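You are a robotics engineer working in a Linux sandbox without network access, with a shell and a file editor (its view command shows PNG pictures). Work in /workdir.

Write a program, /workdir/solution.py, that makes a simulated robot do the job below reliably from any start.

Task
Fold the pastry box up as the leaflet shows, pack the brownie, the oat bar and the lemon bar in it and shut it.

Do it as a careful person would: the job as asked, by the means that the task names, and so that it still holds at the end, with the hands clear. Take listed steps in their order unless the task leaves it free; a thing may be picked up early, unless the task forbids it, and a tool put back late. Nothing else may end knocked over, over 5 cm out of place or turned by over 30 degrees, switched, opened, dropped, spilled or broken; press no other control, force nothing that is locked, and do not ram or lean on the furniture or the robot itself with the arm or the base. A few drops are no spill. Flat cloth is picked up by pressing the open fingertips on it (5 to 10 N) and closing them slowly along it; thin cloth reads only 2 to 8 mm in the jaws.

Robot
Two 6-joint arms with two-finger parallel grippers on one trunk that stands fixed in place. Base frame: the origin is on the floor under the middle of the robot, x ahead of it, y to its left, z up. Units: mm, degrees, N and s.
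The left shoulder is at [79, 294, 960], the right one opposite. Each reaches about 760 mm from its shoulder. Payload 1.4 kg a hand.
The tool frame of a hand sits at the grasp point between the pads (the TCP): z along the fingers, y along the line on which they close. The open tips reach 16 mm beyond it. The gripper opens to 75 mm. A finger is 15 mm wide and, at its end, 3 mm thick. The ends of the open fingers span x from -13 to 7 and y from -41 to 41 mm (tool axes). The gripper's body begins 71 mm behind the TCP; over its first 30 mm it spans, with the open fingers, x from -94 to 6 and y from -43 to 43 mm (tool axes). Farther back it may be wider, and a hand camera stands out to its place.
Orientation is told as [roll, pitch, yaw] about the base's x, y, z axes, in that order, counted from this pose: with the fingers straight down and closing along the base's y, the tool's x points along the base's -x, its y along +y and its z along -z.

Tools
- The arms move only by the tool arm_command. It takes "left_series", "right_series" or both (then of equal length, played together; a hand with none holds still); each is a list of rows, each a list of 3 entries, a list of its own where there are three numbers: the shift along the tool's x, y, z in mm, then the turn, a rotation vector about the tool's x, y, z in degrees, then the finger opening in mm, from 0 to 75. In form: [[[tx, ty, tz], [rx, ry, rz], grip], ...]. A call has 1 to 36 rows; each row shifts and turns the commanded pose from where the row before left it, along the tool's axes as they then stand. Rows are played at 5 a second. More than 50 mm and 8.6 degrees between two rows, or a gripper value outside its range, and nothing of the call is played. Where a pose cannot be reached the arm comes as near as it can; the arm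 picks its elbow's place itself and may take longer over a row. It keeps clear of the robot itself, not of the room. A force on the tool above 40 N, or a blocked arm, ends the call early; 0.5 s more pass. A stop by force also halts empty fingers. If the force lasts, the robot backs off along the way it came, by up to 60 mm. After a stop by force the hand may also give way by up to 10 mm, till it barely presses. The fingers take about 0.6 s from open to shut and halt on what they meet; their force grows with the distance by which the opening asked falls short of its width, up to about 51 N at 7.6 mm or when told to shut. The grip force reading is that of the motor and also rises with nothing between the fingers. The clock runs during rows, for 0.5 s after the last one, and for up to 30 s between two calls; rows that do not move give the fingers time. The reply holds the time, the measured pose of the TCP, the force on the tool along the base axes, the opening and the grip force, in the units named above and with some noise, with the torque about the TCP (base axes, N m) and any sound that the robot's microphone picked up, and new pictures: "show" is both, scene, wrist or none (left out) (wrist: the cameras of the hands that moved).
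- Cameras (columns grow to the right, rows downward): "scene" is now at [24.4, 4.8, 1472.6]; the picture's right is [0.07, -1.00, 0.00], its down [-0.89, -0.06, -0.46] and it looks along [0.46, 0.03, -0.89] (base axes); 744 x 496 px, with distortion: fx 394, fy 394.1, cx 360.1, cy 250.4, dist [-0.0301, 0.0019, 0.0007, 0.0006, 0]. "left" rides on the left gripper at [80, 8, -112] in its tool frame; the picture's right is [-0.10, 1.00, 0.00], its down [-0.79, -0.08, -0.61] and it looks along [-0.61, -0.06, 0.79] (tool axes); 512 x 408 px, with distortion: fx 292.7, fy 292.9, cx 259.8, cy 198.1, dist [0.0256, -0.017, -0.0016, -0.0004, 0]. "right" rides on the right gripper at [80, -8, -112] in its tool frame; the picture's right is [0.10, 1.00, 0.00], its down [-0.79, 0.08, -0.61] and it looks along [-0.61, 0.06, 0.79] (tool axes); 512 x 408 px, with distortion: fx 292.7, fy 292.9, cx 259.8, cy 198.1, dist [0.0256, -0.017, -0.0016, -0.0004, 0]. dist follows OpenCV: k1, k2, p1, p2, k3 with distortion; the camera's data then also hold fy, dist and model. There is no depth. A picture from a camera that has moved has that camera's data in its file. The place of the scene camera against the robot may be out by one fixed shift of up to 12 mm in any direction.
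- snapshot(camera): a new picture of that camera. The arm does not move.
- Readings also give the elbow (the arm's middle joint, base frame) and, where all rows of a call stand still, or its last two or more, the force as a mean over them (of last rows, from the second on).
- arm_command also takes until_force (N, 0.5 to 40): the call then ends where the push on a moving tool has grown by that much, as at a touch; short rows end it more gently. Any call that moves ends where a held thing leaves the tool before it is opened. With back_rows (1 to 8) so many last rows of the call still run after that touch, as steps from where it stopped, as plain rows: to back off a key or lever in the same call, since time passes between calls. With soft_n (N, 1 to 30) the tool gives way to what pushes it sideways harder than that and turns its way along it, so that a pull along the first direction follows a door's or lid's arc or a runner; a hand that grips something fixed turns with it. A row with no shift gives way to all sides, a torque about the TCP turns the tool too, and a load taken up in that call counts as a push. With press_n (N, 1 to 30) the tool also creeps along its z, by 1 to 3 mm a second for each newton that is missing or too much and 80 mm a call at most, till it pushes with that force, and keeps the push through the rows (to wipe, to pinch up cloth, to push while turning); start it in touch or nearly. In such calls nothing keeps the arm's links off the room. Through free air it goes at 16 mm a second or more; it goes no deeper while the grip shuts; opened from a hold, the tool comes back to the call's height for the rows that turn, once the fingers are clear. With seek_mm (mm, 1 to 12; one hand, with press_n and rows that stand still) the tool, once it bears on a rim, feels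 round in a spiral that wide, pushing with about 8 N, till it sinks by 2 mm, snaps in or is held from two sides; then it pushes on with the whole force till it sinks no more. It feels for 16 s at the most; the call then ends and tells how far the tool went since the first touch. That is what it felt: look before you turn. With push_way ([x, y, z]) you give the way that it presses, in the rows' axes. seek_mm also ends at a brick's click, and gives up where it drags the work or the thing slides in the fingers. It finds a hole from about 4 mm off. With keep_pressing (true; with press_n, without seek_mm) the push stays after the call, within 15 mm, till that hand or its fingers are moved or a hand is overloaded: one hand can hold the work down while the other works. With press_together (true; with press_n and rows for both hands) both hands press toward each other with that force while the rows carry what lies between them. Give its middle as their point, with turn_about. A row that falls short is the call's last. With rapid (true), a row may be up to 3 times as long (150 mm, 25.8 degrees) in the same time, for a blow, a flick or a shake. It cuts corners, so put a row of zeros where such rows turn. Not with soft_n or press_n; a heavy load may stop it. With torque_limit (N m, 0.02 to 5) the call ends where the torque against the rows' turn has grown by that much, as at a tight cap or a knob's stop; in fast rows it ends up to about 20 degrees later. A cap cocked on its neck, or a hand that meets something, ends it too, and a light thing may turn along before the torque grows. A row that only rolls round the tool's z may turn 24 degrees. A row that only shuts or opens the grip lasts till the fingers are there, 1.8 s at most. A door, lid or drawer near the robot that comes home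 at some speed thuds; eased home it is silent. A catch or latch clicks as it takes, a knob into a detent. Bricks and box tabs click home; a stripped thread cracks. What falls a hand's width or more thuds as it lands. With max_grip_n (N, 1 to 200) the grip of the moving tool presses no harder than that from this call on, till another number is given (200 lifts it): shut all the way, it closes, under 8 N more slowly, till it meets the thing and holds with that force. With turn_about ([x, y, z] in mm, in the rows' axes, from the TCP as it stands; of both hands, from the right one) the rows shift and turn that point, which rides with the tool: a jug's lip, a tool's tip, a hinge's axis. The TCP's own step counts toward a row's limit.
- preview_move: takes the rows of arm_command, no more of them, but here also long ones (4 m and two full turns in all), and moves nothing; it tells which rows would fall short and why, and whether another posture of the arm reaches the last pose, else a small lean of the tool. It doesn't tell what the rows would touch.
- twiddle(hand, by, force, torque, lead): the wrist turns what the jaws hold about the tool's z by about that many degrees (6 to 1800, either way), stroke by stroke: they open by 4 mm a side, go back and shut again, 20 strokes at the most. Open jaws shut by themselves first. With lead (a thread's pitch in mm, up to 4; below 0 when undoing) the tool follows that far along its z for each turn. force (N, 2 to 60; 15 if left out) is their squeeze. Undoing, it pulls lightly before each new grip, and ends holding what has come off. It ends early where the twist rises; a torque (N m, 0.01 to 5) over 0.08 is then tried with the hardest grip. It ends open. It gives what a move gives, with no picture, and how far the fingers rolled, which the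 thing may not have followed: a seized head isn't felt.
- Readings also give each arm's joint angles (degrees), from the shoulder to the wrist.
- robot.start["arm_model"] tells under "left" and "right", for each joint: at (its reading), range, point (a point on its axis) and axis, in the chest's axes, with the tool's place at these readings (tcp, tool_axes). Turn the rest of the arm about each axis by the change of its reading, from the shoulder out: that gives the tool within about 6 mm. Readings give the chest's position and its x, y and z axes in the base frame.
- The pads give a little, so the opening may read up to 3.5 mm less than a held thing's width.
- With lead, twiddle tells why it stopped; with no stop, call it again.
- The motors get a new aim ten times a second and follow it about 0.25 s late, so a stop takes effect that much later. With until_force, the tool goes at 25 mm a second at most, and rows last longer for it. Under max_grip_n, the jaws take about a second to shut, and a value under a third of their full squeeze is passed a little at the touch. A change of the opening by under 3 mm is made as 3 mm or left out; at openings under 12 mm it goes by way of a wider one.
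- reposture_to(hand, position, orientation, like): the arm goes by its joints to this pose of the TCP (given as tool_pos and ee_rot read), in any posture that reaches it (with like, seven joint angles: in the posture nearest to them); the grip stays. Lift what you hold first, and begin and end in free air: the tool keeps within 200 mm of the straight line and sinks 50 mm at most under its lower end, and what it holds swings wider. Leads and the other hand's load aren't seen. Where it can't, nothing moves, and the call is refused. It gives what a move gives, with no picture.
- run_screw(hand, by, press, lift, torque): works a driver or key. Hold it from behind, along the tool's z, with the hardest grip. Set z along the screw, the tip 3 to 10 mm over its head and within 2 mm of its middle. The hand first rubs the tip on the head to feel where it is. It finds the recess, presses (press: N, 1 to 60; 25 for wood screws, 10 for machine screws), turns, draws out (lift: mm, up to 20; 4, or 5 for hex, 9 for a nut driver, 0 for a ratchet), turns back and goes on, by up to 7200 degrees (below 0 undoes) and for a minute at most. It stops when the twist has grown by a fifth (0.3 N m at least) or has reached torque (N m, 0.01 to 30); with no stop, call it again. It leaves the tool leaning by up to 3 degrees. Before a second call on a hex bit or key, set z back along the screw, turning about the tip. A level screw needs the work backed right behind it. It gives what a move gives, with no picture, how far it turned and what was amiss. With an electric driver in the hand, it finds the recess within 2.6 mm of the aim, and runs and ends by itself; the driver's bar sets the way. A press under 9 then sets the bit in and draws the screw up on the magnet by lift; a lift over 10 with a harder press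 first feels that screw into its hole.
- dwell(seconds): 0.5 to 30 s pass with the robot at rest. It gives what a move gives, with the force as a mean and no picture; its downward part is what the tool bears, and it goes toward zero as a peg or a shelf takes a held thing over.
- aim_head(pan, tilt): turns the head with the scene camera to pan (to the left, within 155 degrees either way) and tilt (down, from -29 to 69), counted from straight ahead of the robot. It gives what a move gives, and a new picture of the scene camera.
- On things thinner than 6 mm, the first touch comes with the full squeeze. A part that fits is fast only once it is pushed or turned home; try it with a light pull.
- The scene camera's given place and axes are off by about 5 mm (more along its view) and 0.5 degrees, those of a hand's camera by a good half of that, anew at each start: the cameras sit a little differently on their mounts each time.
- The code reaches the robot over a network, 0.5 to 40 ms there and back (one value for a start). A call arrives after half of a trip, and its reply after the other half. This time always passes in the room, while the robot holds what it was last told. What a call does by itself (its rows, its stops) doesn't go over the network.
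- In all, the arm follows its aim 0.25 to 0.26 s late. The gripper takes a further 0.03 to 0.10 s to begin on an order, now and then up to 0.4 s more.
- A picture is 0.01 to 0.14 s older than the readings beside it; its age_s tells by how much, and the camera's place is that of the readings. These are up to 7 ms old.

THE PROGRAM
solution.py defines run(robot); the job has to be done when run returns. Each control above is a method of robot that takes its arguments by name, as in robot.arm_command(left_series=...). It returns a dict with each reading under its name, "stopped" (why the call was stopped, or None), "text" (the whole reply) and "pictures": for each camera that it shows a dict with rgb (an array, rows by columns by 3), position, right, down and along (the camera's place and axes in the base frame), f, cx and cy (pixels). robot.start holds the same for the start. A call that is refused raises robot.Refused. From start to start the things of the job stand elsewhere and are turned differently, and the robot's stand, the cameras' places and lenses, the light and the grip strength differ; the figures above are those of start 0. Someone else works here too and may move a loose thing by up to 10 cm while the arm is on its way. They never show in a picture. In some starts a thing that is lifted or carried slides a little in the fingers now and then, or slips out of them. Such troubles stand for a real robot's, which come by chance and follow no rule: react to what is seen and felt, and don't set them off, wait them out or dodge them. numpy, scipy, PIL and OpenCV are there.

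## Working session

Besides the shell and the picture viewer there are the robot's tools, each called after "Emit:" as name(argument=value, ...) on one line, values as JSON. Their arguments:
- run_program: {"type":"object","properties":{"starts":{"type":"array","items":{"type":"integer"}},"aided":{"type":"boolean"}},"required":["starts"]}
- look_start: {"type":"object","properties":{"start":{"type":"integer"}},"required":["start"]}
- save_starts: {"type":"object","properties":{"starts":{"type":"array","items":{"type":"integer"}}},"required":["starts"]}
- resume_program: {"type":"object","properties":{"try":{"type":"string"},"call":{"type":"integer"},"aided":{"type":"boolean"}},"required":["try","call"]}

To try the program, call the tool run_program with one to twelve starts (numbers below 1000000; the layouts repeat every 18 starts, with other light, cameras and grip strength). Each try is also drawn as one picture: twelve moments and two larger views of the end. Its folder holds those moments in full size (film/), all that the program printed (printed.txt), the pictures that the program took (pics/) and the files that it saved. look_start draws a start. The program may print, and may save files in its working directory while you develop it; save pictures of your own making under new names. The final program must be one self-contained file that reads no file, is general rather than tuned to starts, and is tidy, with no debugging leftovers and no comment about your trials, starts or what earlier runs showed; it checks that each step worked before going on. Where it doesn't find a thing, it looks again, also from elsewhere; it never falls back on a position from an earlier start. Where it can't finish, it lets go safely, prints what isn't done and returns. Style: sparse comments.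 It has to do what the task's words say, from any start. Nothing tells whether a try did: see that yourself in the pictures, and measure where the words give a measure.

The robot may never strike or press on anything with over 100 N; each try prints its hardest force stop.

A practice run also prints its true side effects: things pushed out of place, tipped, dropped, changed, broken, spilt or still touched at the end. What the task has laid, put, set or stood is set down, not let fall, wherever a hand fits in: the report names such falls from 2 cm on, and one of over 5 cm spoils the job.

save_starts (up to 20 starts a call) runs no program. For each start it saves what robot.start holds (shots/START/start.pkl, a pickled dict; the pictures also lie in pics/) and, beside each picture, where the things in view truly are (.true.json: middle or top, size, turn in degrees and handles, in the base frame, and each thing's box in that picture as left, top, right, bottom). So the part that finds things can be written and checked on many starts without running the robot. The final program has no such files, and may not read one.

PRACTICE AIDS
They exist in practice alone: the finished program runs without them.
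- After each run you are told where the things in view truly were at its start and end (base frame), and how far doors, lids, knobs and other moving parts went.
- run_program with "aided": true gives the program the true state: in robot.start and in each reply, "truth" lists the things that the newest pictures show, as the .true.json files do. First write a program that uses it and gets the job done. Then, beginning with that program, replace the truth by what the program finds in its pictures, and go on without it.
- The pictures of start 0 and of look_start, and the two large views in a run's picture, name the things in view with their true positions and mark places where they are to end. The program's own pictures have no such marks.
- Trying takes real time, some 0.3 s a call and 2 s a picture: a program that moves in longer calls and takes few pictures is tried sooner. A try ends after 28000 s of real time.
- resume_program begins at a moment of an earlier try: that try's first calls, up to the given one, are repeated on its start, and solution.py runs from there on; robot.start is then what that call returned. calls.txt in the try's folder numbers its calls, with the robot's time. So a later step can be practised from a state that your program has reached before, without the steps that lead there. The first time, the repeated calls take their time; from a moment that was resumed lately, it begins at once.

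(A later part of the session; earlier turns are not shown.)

```bash
cd /workdir && cat src/e_find.py && cat src/d_view.py
```

```text
# ---------------------------------------------------------------- finding the box

def find_box(views, angles, guess=None):
    """The box's pose, from laying its outline over the card's colour as seen from above."""
    plan = Plan(views)
    light, tint = plan.shade[..., 0], plan.shade[..., 1]
    near = plan.seen & (norm(plan.points - (400, 0, TABLE)) < 380) & (light > 3.9)
    grey, brown = np.percentile(tint[near], [25, 93])
    card = np.clip((tint - grey) / (brown - grey), 0, 1)
    card[light < np.median(light[near & (card > 0.8)]) - 0.9] = 0.2
    card = np.where(plan.seen, card - 0.35, 0).astype(np.float32)
    eye, half = origin(views[0].T), 115
    centre = vec(400, 0, TABLE) if guess is None else origin(guess)
    far = norm(plan.points - centre)[half:-half, half:-half] > (450 if guess is None else 180)
    peaks = []
    for yaw in np.arange(0, 360, 3) if guess is None else yaw_of(guess) + np.arange(-45, 46, 3):
        shape = np.zeros((2 * half + 1,) * 2, np.uint8)
        for name, T in unfold(angles).items():
            P = apply(on_table(*centre[:2], yaw) @ T, PANELS[name].outline)
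            P = eye + (P - eye) * (TABLE - eye[2]) / (P[:, 2:] - eye[2])
            cv2.fillPoly(shape, [np.round((P - centre)[:, :2] / plan.CELL + half).astype(np.int32)], 1)
        ring = cv2.dilate(shape, np.ones((13, 13), np.uint8)) - shape
        score = cv2.matchTemplate(card, (shape / shape.sum() - ring / ring.sum()).astype(np.float32), cv2.TM_CCORR)
        score[far] = -1
        _, peak, _, (i, j) = cv2.minMaxLoc(score)
        peaks.append((peak, *plan.points[j + half, i + half, :2], yaw))

    def best_fit(boxes):
        return max((fit_box(views[:1], box, angles, reaches=(12, 8, 4, 3)) for box in boxes), key=lambda fit: fit[2] - 0.3 * fit[3])[0]

    starts = []
    while peaks and len(starts) < 4:
        _, x, y, yaw = max(peaks)
        starts.append(on_table(x, y, yaw))
        peaks = [peak for peak in peaks if abs(wrap(peak[3] - yaw)) > 20]
    return best_fit(best_fit(starts) @ move(vec(0, 0, 0, 0, 0, 30, -30), vec(0, 30, -30, 60, -60, 0, 0), 0))


class Match:
    """Where the box's outline (and the lines on its lying panels) show within reach pixels of where they are expected.

    T is the camera's pose in the box frame.
    """

    def __init__(self, view, T, angles, reach, lines=False, names=NAMES):
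        self.view, self.expected, self.parts = view, 0, []
        self.steps = np.arange(-reach, reach + 0.01, 0.5)
        for marks, panels in (EDGES, names), (LINES, lying(angles) if lines else ()):
            pick = np.flatnonzero(np.isin(marks.panel, [NAMES.index(n) for n in panels]))
            P, out, normal = marks.placed(angles, pick)
            seen = view.sees(apply(view.T @ inv(T), P)) & view.inside(view.pixels(P, T), 6)
            if seen.sum() > 2:
                self.add(marks, T, angles, pick[seen], P[seen], out[seen], normal[seen])

    def add(self, marks, T, angles, pick, P, out, normal):
        view = self.view
        uv = view.pixels(P, T)
        along = view.pixels(P + np.cross(normal, out), T) - uv
        n = unit(along[:, ::-1] * (1, -1) + 1e-9)
        scale = ((view.pixels(P + out, T) - uv) * n).sum(1)
        n *= np.where(scale < 0, -1, 1)[:, None]
        lift = np.full(len(P), CARD / 2)
        if marks is EDGES:
            lift *= np.sign(((view.pixels(P + normal, T) - uv) * n).sum(1))
        uv = view.pixels(P + lift[:, None] * normal, T)
        if marks is EDGES:
            def covered(d):
                return np.isfinite(card_distance(origin(T), view.rays(uv + d * n, T), angles))

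            keep = ~covered(1.5) & ~covered(4) & ~covered(8) & covered(-3)
            pick, lift, uv, n, along = (a[keep] for a in (pick, lift, uv, n, along))
            self.expected += len(pick)
            gain, least = self.edge_gain(uv, n), 0.2
        else:
            bare = card_distance(origin(T), unit(P - origin(T)), angles) > norm(P - origin(T)) - 6
            gain, least = self.line_gain(uv, n, np.maximum(2.5, 4 * abs(scale))[:, None]) * bare[:, None], 0.025
        k, i = gain.argmax(1), np.arange(len(pick))
        ok = (gain[i, k] > least) & (k > 0) & (k < len(self.steps) - 1)
        k = np.clip(k, 1, len(self.steps) - 2)
        a, b, c = gain[i, k - 1], gain[i, k], gain[i, k + 1]
        found = uv + n * (self.steps[k] + 0.25 * (a - c) / np.minimum(a - 2 * b + c, -1e-6))[:, None]
        weight = np.sqrt(np.minimum(norm(along) / 0.5, 1)) * (1 if marks is EDGES else 0.5)
        self.parts.append((marks, pick[ok], lift[ok], found[ok], n[ok] * weight[ok, None]))

    def profile(self, image, uv, n, offset):
        return sample(image, uv[:, None] + (self.steps + offset)[..., None] * n[:, None])

    def edge_gain(self, uv, n):
        (warm_in, warm_out), (red_in, red_out), (tint_in, tint_out) = (
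            [self.profile(image, uv, n, s * d) for s in (-1, 1)]
            for image, d in ((self.view.warm, 1), (self.view.red, 3), (self.view.tint, 3)))
        return (warm_in - warm_out) / (0.35 * red_in + 8) * (red_out > 0.3 * red_in) * (tint_in - tint_out > 0.22)

    def line_gain(self, uv, n, width):
        left, a, b, c, right = (self.profile(self.view.red, uv, n, d * width) for d in (-1, -0.25, 0, 0.25, 1))
        tint = np.minimum(*(self.profile(self.view.tint, uv, n, d * width) for d in (-1, 1)))
        on_card = tint > np.median(sample(self.view.tint, uv)) - 0.2
        return ((left + right) / 2 - (a + b + c) / 3) / (np.minimum(left, right) + 1) * on_card

    def errors(self, T, angles):
        errors = [np.zeros(0)]
        for marks, pick, lift, found, n in self.parts:
            P, _, normal = marks.placed(angles, pick)
            errors.append(((self.view.pixels(P + lift[:, None] * normal, T) - found) * n).sum(1))
        return np.concatenate(errors)


def fit_box(views, box, angles, loose=None, spread=(30, 30, 10), reaches=(8, 5, 3, 3)):
    """Fits the box's place and the loose angles (name: how far off it may be) to the views.

    Gives the pose, the angles, and how many of the outline's points agree and were to be seen.
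    """
    loose = loose or {}

    def state(x):
        changed = {name: angles.get(name, 0) + d for name, d in zip(loose, x[3:])}
        return move(x[0], x[1], 0) @ box @ turn(Z, x[2]), {**angles, **changed}

    def errors(x):
        pose, folds = state(x)
        return np.concatenate([m.errors(inv(pose) @ m.view.T, folds) / m.view.slop for m in matches])

    x = np.zeros(3 + len(loose))
    for reach in reaches:
        pose, folds = state(x)
        matches = [Match(v, inv(pose) @ v.T, folds, reach * v.slop) for v in views]
        x = solve(errors, np.r_[spread, list(loose.values())], reach / 4, x)
    return *state(x), int((abs(errors(x)) < 1.3).sum()), sum(m.expected for m in matches)


def best_angles(views, box, angles, name, spread):
    """Sets one angle to what the views bear out most, within twice its spread."""
    def support(change):
        folds = {**angles, name: angles.get(name, 0) + change}
        matches = [Match(v, inv(box) @ v.T, folds, 4 * v.slop, names=with_children([name])) for v in views]
        errors = np.concatenate([m.errors(inv(box) @ m.view.T, folds) / m.view.slop for m in matches])
        return np.exp(-(errors / 2.5) ** 2).sum() - 0.3 * sum(m.expected for m in matches) - 3 * (change / spread) ** 2

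    return {**angles, name: angles.get(name, 0) + max(np.arange(-2 * spread, 2 * spread + 1, 4), key=support)}


def firm(angles):
    return lying(angles).union(WALLS if locked(angles) else ())


def fit_shift(view, T, angles, tip, start):
    """How far a hand's tip lies from where it is thought to be, if its camera is thought to be at T; all in the box frame.

    Also gives how many points agree with that.
    """
    def camera(x):
        return frame(tip) @ nudge(x) @ frame(-tip) @ T

    x = np.r_[start, np.zeros(4)]
    for reach in (9, 5, 3):
        match = Match(view, camera(x), angles, reach, True, firm(angles))
        x = solve(lambda y: match.errors(camera(y), angles), (6, 6, 2, 0.6, 0.6, 0.6), reach / 4, x)
    return x[:3], (abs(match.errors(camera(x), angles)) < 0.9).sum()


def locate_camera(view, T, angles, reaches=(28, 28, 14, 7, 3)):
    """The camera's pose over the box from the guess T, the whitening matrix of its error, and the number of points used."""
    x = np.zeros(6)
    for reach in reaches:
        match = Match(view, T @ nudge(x), angles, reach, True, firm(angles))
        x = solve(lambda y: match.errors(T @ nudge(y), angles), [12] * 3 + [4] * 3, reach / 4, x)
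    T = T @ nudge(x)
    e = match.errors(T, angles)
    J = np.array([(match.errors(T @ nudge(d), angles) - e) / 1e-3 for d in np.eye(6) * 1e-3]).T[abs(e) < 0.7]
    cover = np.linalg.inv(J.T @ J / 0.8 ** 2 + 1e-4 * np.eye(6))
    if view.read is not None:
        cover += np.diag([0.45 ** 2] * 3 + [0.12 ** 2] * 3)
    return T, np.linalg.inv(np.linalg.cholesky(cover)), len(J)


# ---------------------------------------------------------------- finding the other things

def near_to(shade, wanted, tolerance):
    return np.exp(-0.5 * (((shade - wanted) / tolerance) ** 2).sum(-1) ** 2)


def find_table(plan, box):
    """The table's frame and the shade of its top."""
    P = apply(inv(box), plan.points)
    beside = np.maximum(abs(P[..., 0]) - 147, abs(P[..., 1] - 85) - 297)
    close = plan.seen & (beside > -20) & (beside < 60)
    ring = plan.shade[close]
    grey = ring[near_to(ring[::5, None], ring[::5], (0.15, 0.03, 0.02)).sum(1).argmax() * 5]
    shade = cv2.GaussianBlur(plan.shade, (0, 0), 1)
    even = (np.hypot(*np.gradient(shade[..., 0])) < 0.022) & (near_to(shade, grey, (0.32, 0.05, 0.035)) > 0.4)
    _, parts = cv2.connectedComponents(cv2.erode((even & plan.seen).astype(np.uint8), None), connectivity=4)
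    top = cv2.dilate((np.isin(parts, parts[close]) & (parts > 0)).astype(np.float32), None, iterations=3)
    known = cv2.erode((plan.seen & (beside > 0)).astype(np.float32), None, iterations=3)
    top, other = cv2.blur(top, (3, 3)), cv2.blur(known * (1 - top), (3, 3))
    w, d = TABLE_SIZE
    corners = np.array([(-w / 2, 0), (w / 2, 0), (w / 2, d), (-w / 2, d)])
    rim = Marks([('base', a, b) for a, b in zip(corners, np.roll(corners, -1, 0))], 25).local[..., :3]
    area = lattice(np.arange(-w / 2 + 40, w / 2, 85), np.arange(40, d, 88))

    def score(x, band=9):
        T = on_table(*x.T)
        inner, outer = (apply(T, rim[:, 0] + s * band * rim[:, 1]) for s in (-1, 1))
        edges = plan.read(top, inner) * (plan.read(other, outer) - plan.read(top, outer))
        return edges.sum(1) + plan.read(top, apply(T, area)).sum(1)

    found = []
    for yaw in yaw_of(box) - 90 + np.arange(-48, 49, 3):
        x = apply(on_table(*origin(box)[:2], yaw), lattice(np.arange(-300, 300, 20), np.arange(-380, -40, 20)))
        x[:, 2] = yaw
        scores = score(x, 18)
        found.append((scores.max(), *x[scores.argmax()]))
    return on_table(*search(score, max(found)[1:], (12, 12, 2), 150)[0]), grey


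def find_leaflet(plan, eye, table, grey):
    """The frame at the middle of the leaflet's foot."""
    d = plan.shade - grey
    white = np.clip((d[..., 0] - 0.25) / 0.2, 0, 1) * (d[..., 1] < 0.2)
    worth = np.where(plan.seen, white - 0.5, 0)
    x, y, _ = lattice(np.arange(-236, 237, 8), np.arange(-28, 150, 8)).T
    depth = np.minimum(LEAFLET_SIZE[0] / 2 - abs(x), y)
    x, y, sign = (a[depth < 30] for a in (x, y, np.sign(depth)))
    face = apply(turn(X, 90 - LEAFLET_LEAN), vec(x, y, 0))

    def pose(x):
        return table @ move(x[..., 0], x[..., 1], 0) @ turn(Z, x[..., 2])

    def score(x):
        P = apply(pose(x), face)
        return plan.read(worth, eye + (P - eye) * (TABLE - eye[2]) / (P[..., 2:] - eye[2])) @ sign

    return pose(search(score, vec(0, 420, 0), (70, 45, 9), 400, 14)[0])


# Against the table's grey: brightness, logarithm of the saturation and hue, then their tolerances.
CAKE_TONES = {'brownie': ((-0.8, -0.82, 33), (0.9, 0.78, 10)), 'oat bar': ((0.1, 0.05, 19), (0.95, 0.38, 6.5)),
              'lemon bar': ((0.5, -0.3, 9.5), (0.75, 1, 5))}
FLANK_TONES = {'brownie': [((-1.8, -0.45, 32), (0.85, 0.7, 14))], 'oat bar': [((-0.6, 0.05, 19), (0.6, 0.35, 6.5))],
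               'lemon bar': [((-0.4, -0.07, 16.5), (0.85, 0.36, 5)), ((-0.4, 0.4, 8.5), (0.8, 0.45, 4))]}


def likeness(shade, *tones):
    """How like one of the tones the shades are, which count from the table's."""
    light, a, b = np.moveaxis(shade, -1, 0)
    hue = atand(b, a)  # overexposed yellow reads low
    seen = vec(light, np.log(np.hypot(a, b) + 1e-3), np.where(hue > -25, np.maximum(hue, 8.5), hue))
    return np.max([near_to(seen, *tone) for tone in tones], 0)


def shade_at(view, P):
    return shade_of(sample(cv2.blur(view.colour, (2 * round(view.slop + 0.1) - 1,) * 2), view.pixels(P)))


def spot_cake(views, name, grey, allowed):
    """The place that is most like a cake among the allowed ones, and the view that shows it best."""
    plan = Plan(views, 0.7 * CAKES[name][2])
    like = likeness(plan.shade - grey, CAKE_TONES[name]) * plan.seen * allowed(plan.points)
    blob = cv2.blur(like, (9, 9)) - 0.7 * cv2.blur(like, (31, 31))
    centre = plan.points[np.unravel_index(blob.argmax(), blob.shape)]
    view = max(views, key=lambda v: v.sees(centre + lattice((-35, 0, 35), (-35, 0, 35))).sum())
    return view, on_table(*centre[:2], 0)


def fit_cake(view, name, grey, guess, spread, behind):
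    """Lays a cake's silhouette over its colour near the guess; behind tells which points the card hides.

    Gives the pose of its foot, how well the silhouette stands out, and the share of it that is in view.
    """
    half, eye = (CAKES[name] - (1, 1, 2)) / 2, origin(view.T)
    centre = apply(guess, Z * half[2])
    across = attitude(atand(*(centre - eye)[1::-1]), np.degrees(np.arccos(unit(eye - centre)[2])))
    P = apply(frame(centre) @ across, lattice(np.arange(-70, 71, 2), np.arange(-70, 71, 2)))
    P = P[norm(P - centre) < 71]
    ahead = P + (P - eye) * np.minimum((centre[2] - P[:, 2:]) / np.minimum(P[:, 2:] - eye[2], -1), 0)
    seen = view.sees(ahead) & ~behind(ahead)
    like = likeness(shade_at(view, P) - grey, CAKE_TONES[name], *FLANK_TONES[name])

    def pose(x):
        return guess @ move(x[..., 0], x[..., 1], 0) @ turn(Z, x[..., 2])

    def inside(x, half=half, middle=half[2]):
        block = inv(pose(x) @ up(middle + x[:, 3]))
        start = apply(block, eye)[:, None]
        way = apply(block, P) - start + 1e-9
        a, b = (-half - start) / way, (half - start) / way
        return np.clip((np.maximum(a, b).min(-1) - np.minimum(a, b).max(-1)) * norm(way) / 4 + 0.5, 0, 1)

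    def score(x):
        top = inside(x, half * (1, 1, 0) + 0.5 * Z, 2 * half[2] - 0.5)
        return inside(x) @ worth - gloss * top @ np.minimum(worth, 0) - ((x / spread) ** 2) @ (1, 1, 1, 4)

    # Seen from low down, the top mirrors the room and need not show its colour.
    gloss = np.interp(unit(eye - centre)[2], (0.35, 0.55), (0.9, 0))
    worth, spread = (like - 0.35) * seen, vec(*spread, 2.5)
    x, _ = search(score, np.zeros(4), spread, 60, 20)
    (fitted, guessed), wider = inside(np.array([x, 0 * x])), inside(x[None], half + (12, 12, 3))[0]
    fitted, guessed, ring = (area / (area.sum() + 1e-9) for area in (fitted, guessed, wider - fitted))
    return pose(x), (fitted - ring) @ (like * seen), max(fitted @ seen, guessed @ seen)
# ---------------------------------------------------------------- pictures

class View:
    """A picture with its lens. T is the camera's pose, good to slop pixels; arms may hide things."""

    def __init__(self, picture):
        self.rgb = np.asarray(picture['rgb'])
        axes = np.array([picture['right'], picture['down'], picture['along']], float).T
        self.T = self.told = frame(picture['position'], Rotation.from_matrix(axes).as_matrix())
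        self.K = np.array([[picture['f'], 0, picture['cx']],
                           [0, picture.get('fy', picture['f']), picture['cy']], [0, 0, 1]], float)
        self.D = np.array(picture.get('dist', np.zeros(5)), float)
        self.colour = cv2.GaussianBlur(self.rgb.astype(np.float32), (0, 0), 0.8) + 1
        self.red = np.ascontiguousarray(self.colour[..., 0])
        self.warm = self.red - self.colour[..., 2]
        self.tint = np.log(self.red / self.colour[..., 2])
        self.arms, self.read, self.slop = [], None, 1

    def pixels(self, P, T=None):
        Q = apply(inv(self.T if T is None else T), P)
        depth = np.maximum(Q[..., 2], 1e-3)
        x, y = np.clip(Q[..., 0] / depth, -1.6, 1.6), np.clip(Q[..., 1] / depth, -1.6, 1.6)
        r = x * x + y * y
        k1, k2, p1, p2, k3 = self.D
        f = 1 + r * (k1 + r * (k2 + r * k3))
        u = x * f + 2 * p1 * x * y + p2 * (r + 2 * x * x)
        v = y * f + p1 * (r + 2 * y * y) + 2 * p2 * x * y
        return vec(self.K[0, 0] * u + self.K[0, 2], self.K[1, 1] * v + self.K[1, 2])

    def rays(self, uv, T=None):
        flat = cv2.undistortPoints(np.asarray(uv, float).reshape(-1, 1, 2), self.K, self.D).reshape(-1, 2)
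        return unit(np.c_[flat, np.ones(len(flat))] @ (self.T if T is None else T)[:3, :3].T)

    def inside(self, uv, border=5):
        return ((uv > border) & (uv < np.array(self.rgb.shape[1::-1]) - 1 - border)).all(-1)

    def sees(self, P):
        """Which points lie in the picture and are not hidden by the robot."""
        eye = origin(self.T)
        hidden = CHEST.hides(eye, P, 10)
        for centres in self.arms:
            hidden = hidden | hidden_by(centres, eye, P)
        return self.inside(self.pixels(P)) & ~hidden


def hidden_by(centres, eye, P):
    radii = 1.05 * RADII + 4
    outside = norm(centres - eye) > radii + 15
    c, radii = centres[outside] - eye, radii[outside]
    along = unit(P - eye) @ c.T
    return ((norm(c) ** 2 - along ** 2 < radii ** 2) & (along > 0) & (along < norm(P - eye)[..., None] + radii)).any(-1)


def sample(image, uv):
    flat = np.asarray(uv, np.float32).reshape(-1, 2)
    padded = np.resize(flat, (len(flat) // 1000 + 1, 1000, 2))
    values = cv2.remap(image, padded, None, cv2.INTER_LINEAR, borderMode=cv2.BORDER_REPLICATE)
    return values.reshape((-1,) + image.shape[2:])[:len(flat)].reshape(np.shape(uv)[:-1] + image.shape[2:])


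class Plan:
    """The room at one height as the views show it from above; colours are logarithms."""
    CELL = 4.0

    def __init__(self, views, height=0):
        x, y = np.meshgrid(np.arange(-400, 1300, self.CELL), np.arange(-1000, 1300, self.CELL))
        self.points = vec(x, y, TABLE + height)
        self.seen, colour = np.zeros(x.shape, bool), np.ones(x.shape + (3,), np.float32)
        for view in views:
            new = ~self.seen & view.inside(view.pixels(self.points))
            new[new] = view.sees(self.points[new])
            colour[new] = sample(view.colour, view.pixels(self.points[new]))
            self.seen |= new
        self.shade = shade_of(colour)

    def read(self, image, P):
        return sample(image.astype(np.float32), (P[..., :2] - self.points[0, 0, :2]) / self.CELL)


def shade_of(colour):
    """Brightness, red against blue and red against green."""
    red, green, blue = np.moveaxis(np.log(colour), -1, 0)
    return vec(red, red - blue, red - green)
```

```bash
cd /workdir && cat src/g_survey.py && cat src/l_run.py
```

```text
# ---------------------------------------------------------------- calibration on the flat blank

def finger_tip(view, guess):
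    """The pixel of a dark fingertip that points up in the picture, in front of the card."""
    u, v = np.round(guess).astype(int)
    patch = cv2.GaussianBlur(view.rgb[v - 22:v + 30, u - 26:u + 27, 0].astype(np.float32), (0, 0), 0.6)
    bright, dark = np.median(patch[:20]), np.percentile(patch[-10:], 8)
    if dark > 0.65 * bright:
        return None
    cover = np.clip((bright - patch) / (bright - dark), 0, 1)
    solid = cv2.morphologyEx((cover > 0.5).astype(np.uint8), cv2.MORPH_OPEN, np.ones((3, 3), np.uint8))
    _, labels = cv2.connectedComponents(solid)
    low = labels[-1][labels[-1] > 0]
    if not len(low):
        return None
    finger = labels == np.bincount(low).argmax()
    top = np.flatnonzero(finger.any(1))[0]
    cover *= cv2.dilate(finger.astype(np.uint8), np.ones((5, 5), np.uint8))
    width = cover.sum(1)
    if not 4 < top < 38 or width[top + 3] > 12:
        return None
    row = np.interp(2.5, np.maximum.accumulate(width[top - 3:top + 4]), np.arange(top - 3, top + 4))
    rows = slice(top, top + 3)
    column = (cover[rows] * np.arange(53)).sum() / cover[rows].sum()
    return vec(u - 26 + column, v - 22 + row)


def see_tips(hand, view, T, opening):
    """Fingertips that stand out against the card; T is the camera's pose in the box frame."""
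    seen = []
    for point in [vec(6, 0, 16)] if opening < 4 else [vec(6, s * (opening / 2 + 0.9), 16) for s in (1, -1)]:
        guess = view.pixels(point, hand.lens)
        pixel = finger_tip(view, guess)
        around = view.rays(guess + lattice((-28, 0, 28), (-24, 0, 28))[:, :2], T)
        if pixel is not None and np.isfinite(card_distance(origin(T), around, {})).sum() > 7:
            seen.append((view, point, pixel))
    return seen


def fit_arm(hand):
    """Fits the arm's errors to its shots (read pose, camera's pose, whitening) and tips (view, point, pixel)."""
    if not hand.shots:
        return np.inf
    read, seen, whiten = (np.array(column) for column in zip(*hand.shots))

    def errors(x):
        hand.adopt(x)
        poses = whiten @ twist(inv(seen) @ hand.true(read) @ hand.mount)[..., None]
        pixels = [(view.pixels(point, hand.mount) - pixel) / 0.8 for view, point, pixel in hand.tips]
        return np.concatenate([poses.ravel(), *pixels, x / hand.SPREAD])

    fit = least_squares(errors, hand.errors, loss='soft_l1', f_scale=3, x_scale=hand.SPREAD, max_nfev=10)
    hand.adopt(fit.x)
    return np.median(abs(fit.fun[:6 * len(read)]))


class Moved(Failed):
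    pass


class Surveyor(Mover):
    """Finds the things in the room and calibrates the cameras and arms on the blank."""
    lost_at = vec(550, 0, TABLE)

    def survey(self):
        views = [self.view('scene')]
        rests = {'left': tip_at(vec(250, 380, 950), 15), 'right': tip_at(vec(200, -170, 950), 43)}
        for side in SIDE:
            self.fly(side, rests[side], 0)
        views = [self.turn_head(pan, 58) for pan in (40, 0)][::-1] + views
        self.eye = views[0].T
        for _ in range(3):
            self.map_room(views)
            self.clear_view(self.workspace())
            views = [self.look('scene')] + views
            if self.calibrate_head(views[0]):
                break
        else:
            raise Failed('could not find the blank')
        self.map_room(views)
        self.calibrate(8, 4)
        self.anchor([self.look('scene')] + views)
        self.calibrated_at = self.box

    def workspace(self):
        return apply(self.table, lattice(np.arange(-350, 541, 45), np.arange(20, 440, 45)))

    def clear_view(self, points):
        points = points[~CHEST.hides(origin(self.eye), points)]
        for side in SIDE:
            if side not in self.busy and len(points):
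                self.stand_aside(side, points)

    def map_room(self, views):
        for view in views:
            view.T = self.head_shift @ view.told @ self.head_error
        self.box, self.last_view = find_box(views, {}), views[0]
        plan = Plan(views)
        self.table, self.grey = find_table(plan, self.box)
        self.leaflet = find_leaflet(plan, origin(views[0].T), self.table, self.grey)
        self.blocks = furniture(self.table) + [leaflet_block(self.leaflet)]
        self.cakes = {}
        self.see_cakes(views)

    def card_on_ray(self, view, P):
        """How far beyond each point the view's ray through it meets the card."""
        eye, P = apply(inv(self.box), origin(view.T)), apply(inv(self.box), P)
        return card_distance(eye, unit(P - eye), self.angles) - norm(P - eye)

    def missing(self):
        return [name for name in CAKES if name not in self.cakes and name not in self.packed]

    def see_cakes(self, views):
        """Forgets the cakes that the first view shows to be gone, and looks for all that are missing."""
        def in_tray(P):
            return (abs(apply(inv(self.box), P)[..., :2]) < 85).all(-1)

        def possible(P):
            Q = apply(inv(self.table), P)
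            ok = (abs(Q[..., 0]) < TABLE_SIZE[0] / 2) & (Q[..., 1] > 0) & (Q[..., 1] < 520) | in_tray(P)
            ok &= ~self.blocks[-1].hides(origin(views[0].T), P, 10)
            ok[ok] = self.card_on_ray(views[0], P[ok]) > 0
            return ok

        doubted = []
        for name, T in self.all_cakes().items():
            if self.gone(views[0], name, self.grey, T):
                if name in self.packed:
                    doubted.append(name)
                else:
                    self.lose(name)
        for name in self.missing() + doubted:
            view, guess = spot_cake(views, name, self.grey, possible)
            T, shown, seen = self.trace(view, name, self.grey, guess, (8, 8, 50))
            self.note('cake', name, T, shown, seen)
            if shown < (0.65 if name in doubted else max(0.3, 0.45 * seen)):
                continue
            if in_tray(origin(T)) and locked(self.angles):
                self.packed[name] = inv(self.box) @ up(CARD) @ T
            else:
                self.cakes[name] = T
                self.packed.pop(name, None)

    def trace(self, view, name, grey, guess, spread):
        def hidden(P):
            behind = self.card_on_ray(view, P) < 0
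            if self.load:
                side, held, grip = self.load
                behind |= cake_block(held, self.pose(side) @ inv(grip)).hides(origin(view.T), P, 8)
            return behind

        return fit_cake(view, name, grey, guess, spread, hidden)

    def gone(self, view, name, grey, T):
        now, shown, seen = self.trace(view, name, grey, T, (5, 5, 10))
        if seen > 0.6 and (shown < 0.4 * seen or apart(now, T)[0] > 14): self.note('gone', name, now, shown, seen)
        return seen > 0.6 and (shown < 0.4 * seen or apart(now, T)[0] > 14 + 8 * (view.read is not None))

    def lose(self, name):
        self.lost_at = origin(self.cakes.pop(name))

    def seek_cakes(self):
        """Looks round for cakes that are missing, first where one was lost, then where the arms have hidden the table."""
        points = self.workspace()
        points = points[~CHEST.hides(origin(self.eye), points, 10)]
        unseen = np.ones(len(points), bool)
        for attempt, pan in enumerate((0, 0, 35, -35, 0)):
            if self.missing():
                near = unseen & (norm(points - self.lost_at) < 160)
                wanted = near if attempt < 2 and near.any() else unseen
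                self.clear_view(points[wanted] if wanted.any() else points)
                view = self.turn_head(pan, 58)
                self.see_cakes([view])
                unseen &= ~view.sees(points)
        self.turn_head(0, 58)
        if self.missing():
            raise Failed(f'cannot find the {self.missing()[0]}')

    def observe(self, loose=None, views=(), guesses=()):
        """Finds the box anew, with the loose angles (name: how far off it may be); views are hand pictures of it."""
        def fit(guess, anew):
            angles = {**self.angles, **guess}
            box = find_box(views, angles, self.box) if anew else self.box
            for name, spread in loose.items():
                angles = best_angles(views, box, angles, name, spread)
            return fit_box(views, box, angles, loose, reaches=(12, 8, 5, 3, 3))

        loose, free = loose or {}, ('back', 'lid') if locked(self.angles) else (*SIDES, 'front', 'inner')
        if self.angles.get('back', 0) > 20:
            loose = {'back': 3, 'lid': 1.5, **loose}
        for attempt in range(4):
            self.clear_view(apply(self.box, surface(self.angles, 60)) if attempt < 2 else self.workspace())
            views = [self.look('scene'), *(views if attempt == 0 else ())]
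            box, angles, agree, expected = max((fit(guess, attempt) for guess in ({}, *guesses)), key=lambda found: found[2] - found[3] / 2)
            self.note('observe', box, {n: angles[n] for n in loose}, agree, expected, views)
            if agree > max(40, 0.55 * expected):
                self.box, self.angles, self.last_view = box, angles, views[0]
                self.see_cakes(views[:1])
                return
            if attempt:
                loose = {**loose, **{name: max(loose.get(name, 0), 7) for name in free if self.angles.get(name, 0) > 5}}
        raise Failed('lost sight of the box')

    def compare(self):
        """A new view, the box's shift since it was last seen, and how many edge points that both show agree now and agreed then."""
        view = self.look('scene')
        views = copy.copy(view), copy.copy(self.last_view)
        views[0].arms = views[1].arms = view.arms + self.last_view.arms
        (now, _, agree, _), (then, _, expected, _) = map(self.check, views)
        return view, now @ inv(then), agree, expected

    def check(self, view):
        return fit_box([view], self.box, self.angles, spread=(4, 4, 1), reaches=(8, 5, 3, 3))

    def follow(self):
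        """Takes in a small shift of the box, as a pressing finger may make."""
        view, shift, agree, expected = self.compare()
        self.note('follow', *apart(shift @ self.box, self.box), agree, expected)
        if agree > max(80, 0.75 * expected):
            self.box, self.last_view = shift @ self.box, view

    def has_come_to(self, changes, loose):
        """In the middle of a step: whether the box is as it should be by now."""
        box, angles, agree, expected = fit_box([self.look('scene')], self.box, {**self.angles, **changes}, loose, (4, 4, 1), (12, 8, 5, 3, 3))
        self.note('hold on', *apart(box, self.box), {n: angles[n] for n in loose}, agree, expected)
        return expected < 80 or agree > 0.5 * expected and apart(box, self.box)[0] < 12

    def make_sure(self, side):
        """Raises if the box is no longer where it was last seen; where the arms hide it, that hand's camera tells."""
        view, shift, agree, expected = self.compare()
        distance, angle = apart(shift @ self.box, self.box)
        moved = agree < 0.5 * expected or distance > 3 or angle > 1.2
        self.note('sure', distance, angle, agree, expected)
        if expected < 40:
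            _, _, agree, expected = self.check(self.look(side))
            self.note('sure by hand', agree, expected)
            moved = agree < 0.25 * expected - 8
        if moved:
            raise Moved('the box has been moved')
        return view

    def take_aim(self, side):
        """Corrects a hand by where its camera sees the box: in some postures the arm's model is millimetres off."""
        view = self.look(side)
        T, tip = inv(self.box) @ view.T, apply(inv(self.box) @ self.pose(side), TIP)
        starts = [(0, 0)] + [(7 * cosd(a), 7 * sind(a)) for a in range(0, 360, 60)]
        fits = [fit_shift(view, T, self.angles, tip, start) for start in starts]
        shift, agree = fits[np.argmax([agree - (norm(shift) / 5) ** 2 - 5 * any(start) for (shift, agree), start in zip(fits, starts)])]
        self.note('aim', shift, agree, fits[0], view)
        if agree > 13 and norm(shift) > 2.5:
            self.hands[side].shift(self.box[:3, :2] @ shift[:2])

    def calibrate_head(self, view):
        """Fits the scene camera's error and the blank's place to one picture of the blank."""
        box = find_box([view], {})
        T, whiten, count = locate_camera(view, inv(box) @ view.T, {}, (4, 3))

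        def errors(x):
            seen = box @ move(x[0], x[1], 0) @ turn(Z, x[2]) @ T
            return np.r_[whiten @ twist(inv(seen) @ view.told @ nudge(x[3:])), x[3:] / (7, 7, 9, 0.5, 0.5, 0.5)]

        if count >= 120:
            self.head_error = nudge(least_squares(errors, np.zeros(9)).x[3:])
        return count >= 120

    def calibration_poses(self, side, count):
        """Free poses from which the hand's camera sees much of the blank, as different as may be."""
        hand = self.hands[side]
        x, y = combinations((-50, 0, 50), range(-150, 231, 55)).T[..., None]
        swivel, pitch, roll, height = np.array([(0, 0, 0, 70), (55, 0, 0, 70), (-55, 0, 0, 70), (0, 35, 0, 70), (30, 10, 28, 70),
                                                (-30, 10, -28, 70), (0, 18, 0, 85), (35, 25, -20, 85), (-35, 25, 20, 85),
                                                (0, 38, 0, 150), (25, 35, -15, 150), (-25, 35, 15, 150)]).T
        centre = apply(self.box, vec(x, y, 0))
        R = attitude(heading(side, centre) + swivel, pitch, roll)
        ray = apply(R, vec(-0.35, 0, 0.94))
        camera = centre + ray * ((height + 120) / ray[..., 2])[..., None]
        T = (frame(camera) @ R @ move(-80, 0, 112))[centre[:, 0, 0] > 215].reshape(-1, 4, 4)
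        T = T[(self.margin(side, T, 75, tips=True) > 24) & (hand.joints(T)[:, 1] > -20)]
        q = hand.joints(T) * (2, 2, 1, 1, 1, 0.5)
        far = norm(origin(T) - origin(self.box)) / 5 + (T[:, 2, 3] - TABLE) / 3
        chosen = list(far.argsort()[:1])
        while len(chosen) < min(count, len(T)):
            chosen.append((norm(q[:, None] - q[chosen]).min(1) - 0.5 * far).argmax())
        return T[sorted(set(chosen), key=lambda i: q[i, 5])]

    def calibrate(self, count, tips):
        """Takes so many pictures of the blank with each hand and fits the arm to all that it has taken."""
        for side in SIDE:
            hand = self.hands[side]
            for attempt in range(4):
                earlier, before = list(hand.shots), self.box
                misfit = self.take_shots(side, count + attempt)
                self.observe()
                distance, angle = apart(before, self.box)
                self.note('calibrated', side, len(hand.shots), len(hand.tips), misfit, hand.errors)
                if distance > 1.5 or angle > 0.4 or misfit > 1.2:
                    hand.shots = earlier
                    hand.adopt(0 * hand.errors)
                    fit_arm(hand)
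                elif len(hand.shots) - len(earlier) > count / 2 and len(hand.tips) >= tips:
                    break
            else:
                raise Failed(f'could not calibrate the {side} arm')

    def take_shots(self, side, count):
        hand, misfit = self.hands[side], np.inf
        poses = self.calibration_poses(side, count)
        self.stand_aside(OTHER[side], avoid=hand.spheres(poses, 75))
        for i, pose in enumerate(poses[self.free_margin(side, poses, 75) > 12]):
            self.fly(side, pose, 75 * (i % 2))
            view = self.look(side)
            guesses = [(0, 0)] if hand.shots else [(0, 0), (4, 0), (-4, 0), (0, 4), (0, -4)]
            T, whiten, points = max((locate_camera(view, inv(self.box) @ view.T @ turn(X, a) @ turn(Y, b), self.angles) for a, b in guesses),
                                    key=lambda found: found[2])
            if points >= 60:
                hand.shots.append((view.read, self.box @ T, whiten))
                hand.tips += see_tips(hand, view, T, self.opening(side))
                misfit = fit_arm(hand)
        return misfit

    def anchor(self, views):
        """Moves the scene camera's frame onto the robot's, as the arms tell it."""
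        shift = np.mean([hand.errors[10:12] for hand in self.hands.values()], 0)
        self.head_shift = move(*-shift, 0)
        for hand in self.hands.values():
            hand.adopt(np.r_[hand.errors[:10], hand.errors[10:12] - shift, hand.errors[12:]])
            hand.shots = [(read, self.head_shift @ seen, whiten) for read, seen, whiten in hand.shots]
        self.map_room(views)

    def note(self, *words):
        pass
# ---------------------------------------------------------------- the job

class Job(Planner):
    placed = False

    def advance(self):
        """Does the next thing; tells whether there was any."""
        steps = remaining(self.angles)
        if not steps:
            return False
        if self.missing():
            self.seek_cakes()
        if any(self.park(name) for name in self.nearest_first() if self.far_off(name)):
            return True
        least, self.placed = 1 if self.placed else 4, False
        step = next((s for s in (remaining(self.angles, shift)[0] for shift in range(4)) if self.can(s, least)), None)
        if step is None:
            self.place_for(steps)
            self.placed = True
        elif not isinstance(step, Close) or not self.cakes:
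            self.perform(step)
        elif not any(self.pack(name) for name in self.nearest_first()):
            self.place_for(steps, list(self.cakes))
        return True

    def unload(self):
        """Puts a cake that is still in the hand back, or else down where it is."""
        side, name, grip = self.load
        self.wait(1)
        if self.holds_cake():
            with contextlib.suppress(Failed):
                return self.set_down(self.cakes[name])
        if self.holds_cake():
            height = origin(self.pose(side) @ inv(grip))[2] - TABLE
            with contextlib.suppress(Failed):
                self.go(side, up(-np.linspace(0, height, 20)) @ self.pose(side), until_force=8)
        self.load, self.cakes[name] = None, self.pose(side) @ inv(grip)
        self.lose(name)

    def let_go(self):
        """Sets down what the hands hold and draws them out, the working hand before its helper."""
        if self.load:
            self.unload()
        for side, way in reversed(list(self.busy.items())):
            with contextlib.suppress(Failed):
                if way is None:
                    self.go(side, self.pose(side))
                else:
                    i = np.argmin(sum(apart(way, self.pose(side))))
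                    self.go(side, join(line(self.hands[side].aim, way[i], 6, 3), way[i // 2:i + 1][::-1]))
            with contextlib.suppress(Failed):
                self.set_grip(side, max(self.opening(side) + 16, 36) if self.opening(side) > 0.8 else 0, 4, max_grip_n=200)
                self.withdraw(side, 55)
        self.busy = {}
        self.angles = {**self.angles, 'tilt': 0}

    def recover(self):
        self.let_go()
        step, fixed = self.doing, WALLS if locked(self.angles) else ()
        if step:
            self.observe({name: 12 for name in step.touch if name not in fixed and (name == step.name or name not in EARS)}, guesses=step.guesses)
            step.review(self.angles)
        else:
            self.observe()
        self.doing = None

    def work(self):
        self.survey()
        troubles, upset = 0, False
        for _ in range(90):
            try:
                if upset:
                    self.recover()
                upset = False
                if not self.advance():
                    return
                self.setbacks = 0
            except Failed as trouble:
                self.note('TROUBLE', trouble)
                troubles, self.setbacks, upset = troubles + 1, self.setbacks + 1, True
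                if troubles > 12:
                    raise
        raise Failed('it takes too many attempts')


def run(robot):
    job = Job(robot)
    try:
        job.work()
    except (Failed, robot.Refused) as trouble:
        with contextlib.suppress(robot.Refused):
            job.let_go()
        undone = [step.name for step in remaining(job.angles)] + [name for name in CAKES if name not in job.packed]
        print(f'Gave up, as {trouble}. Not folded or packed:', ', '.join(undone))
```

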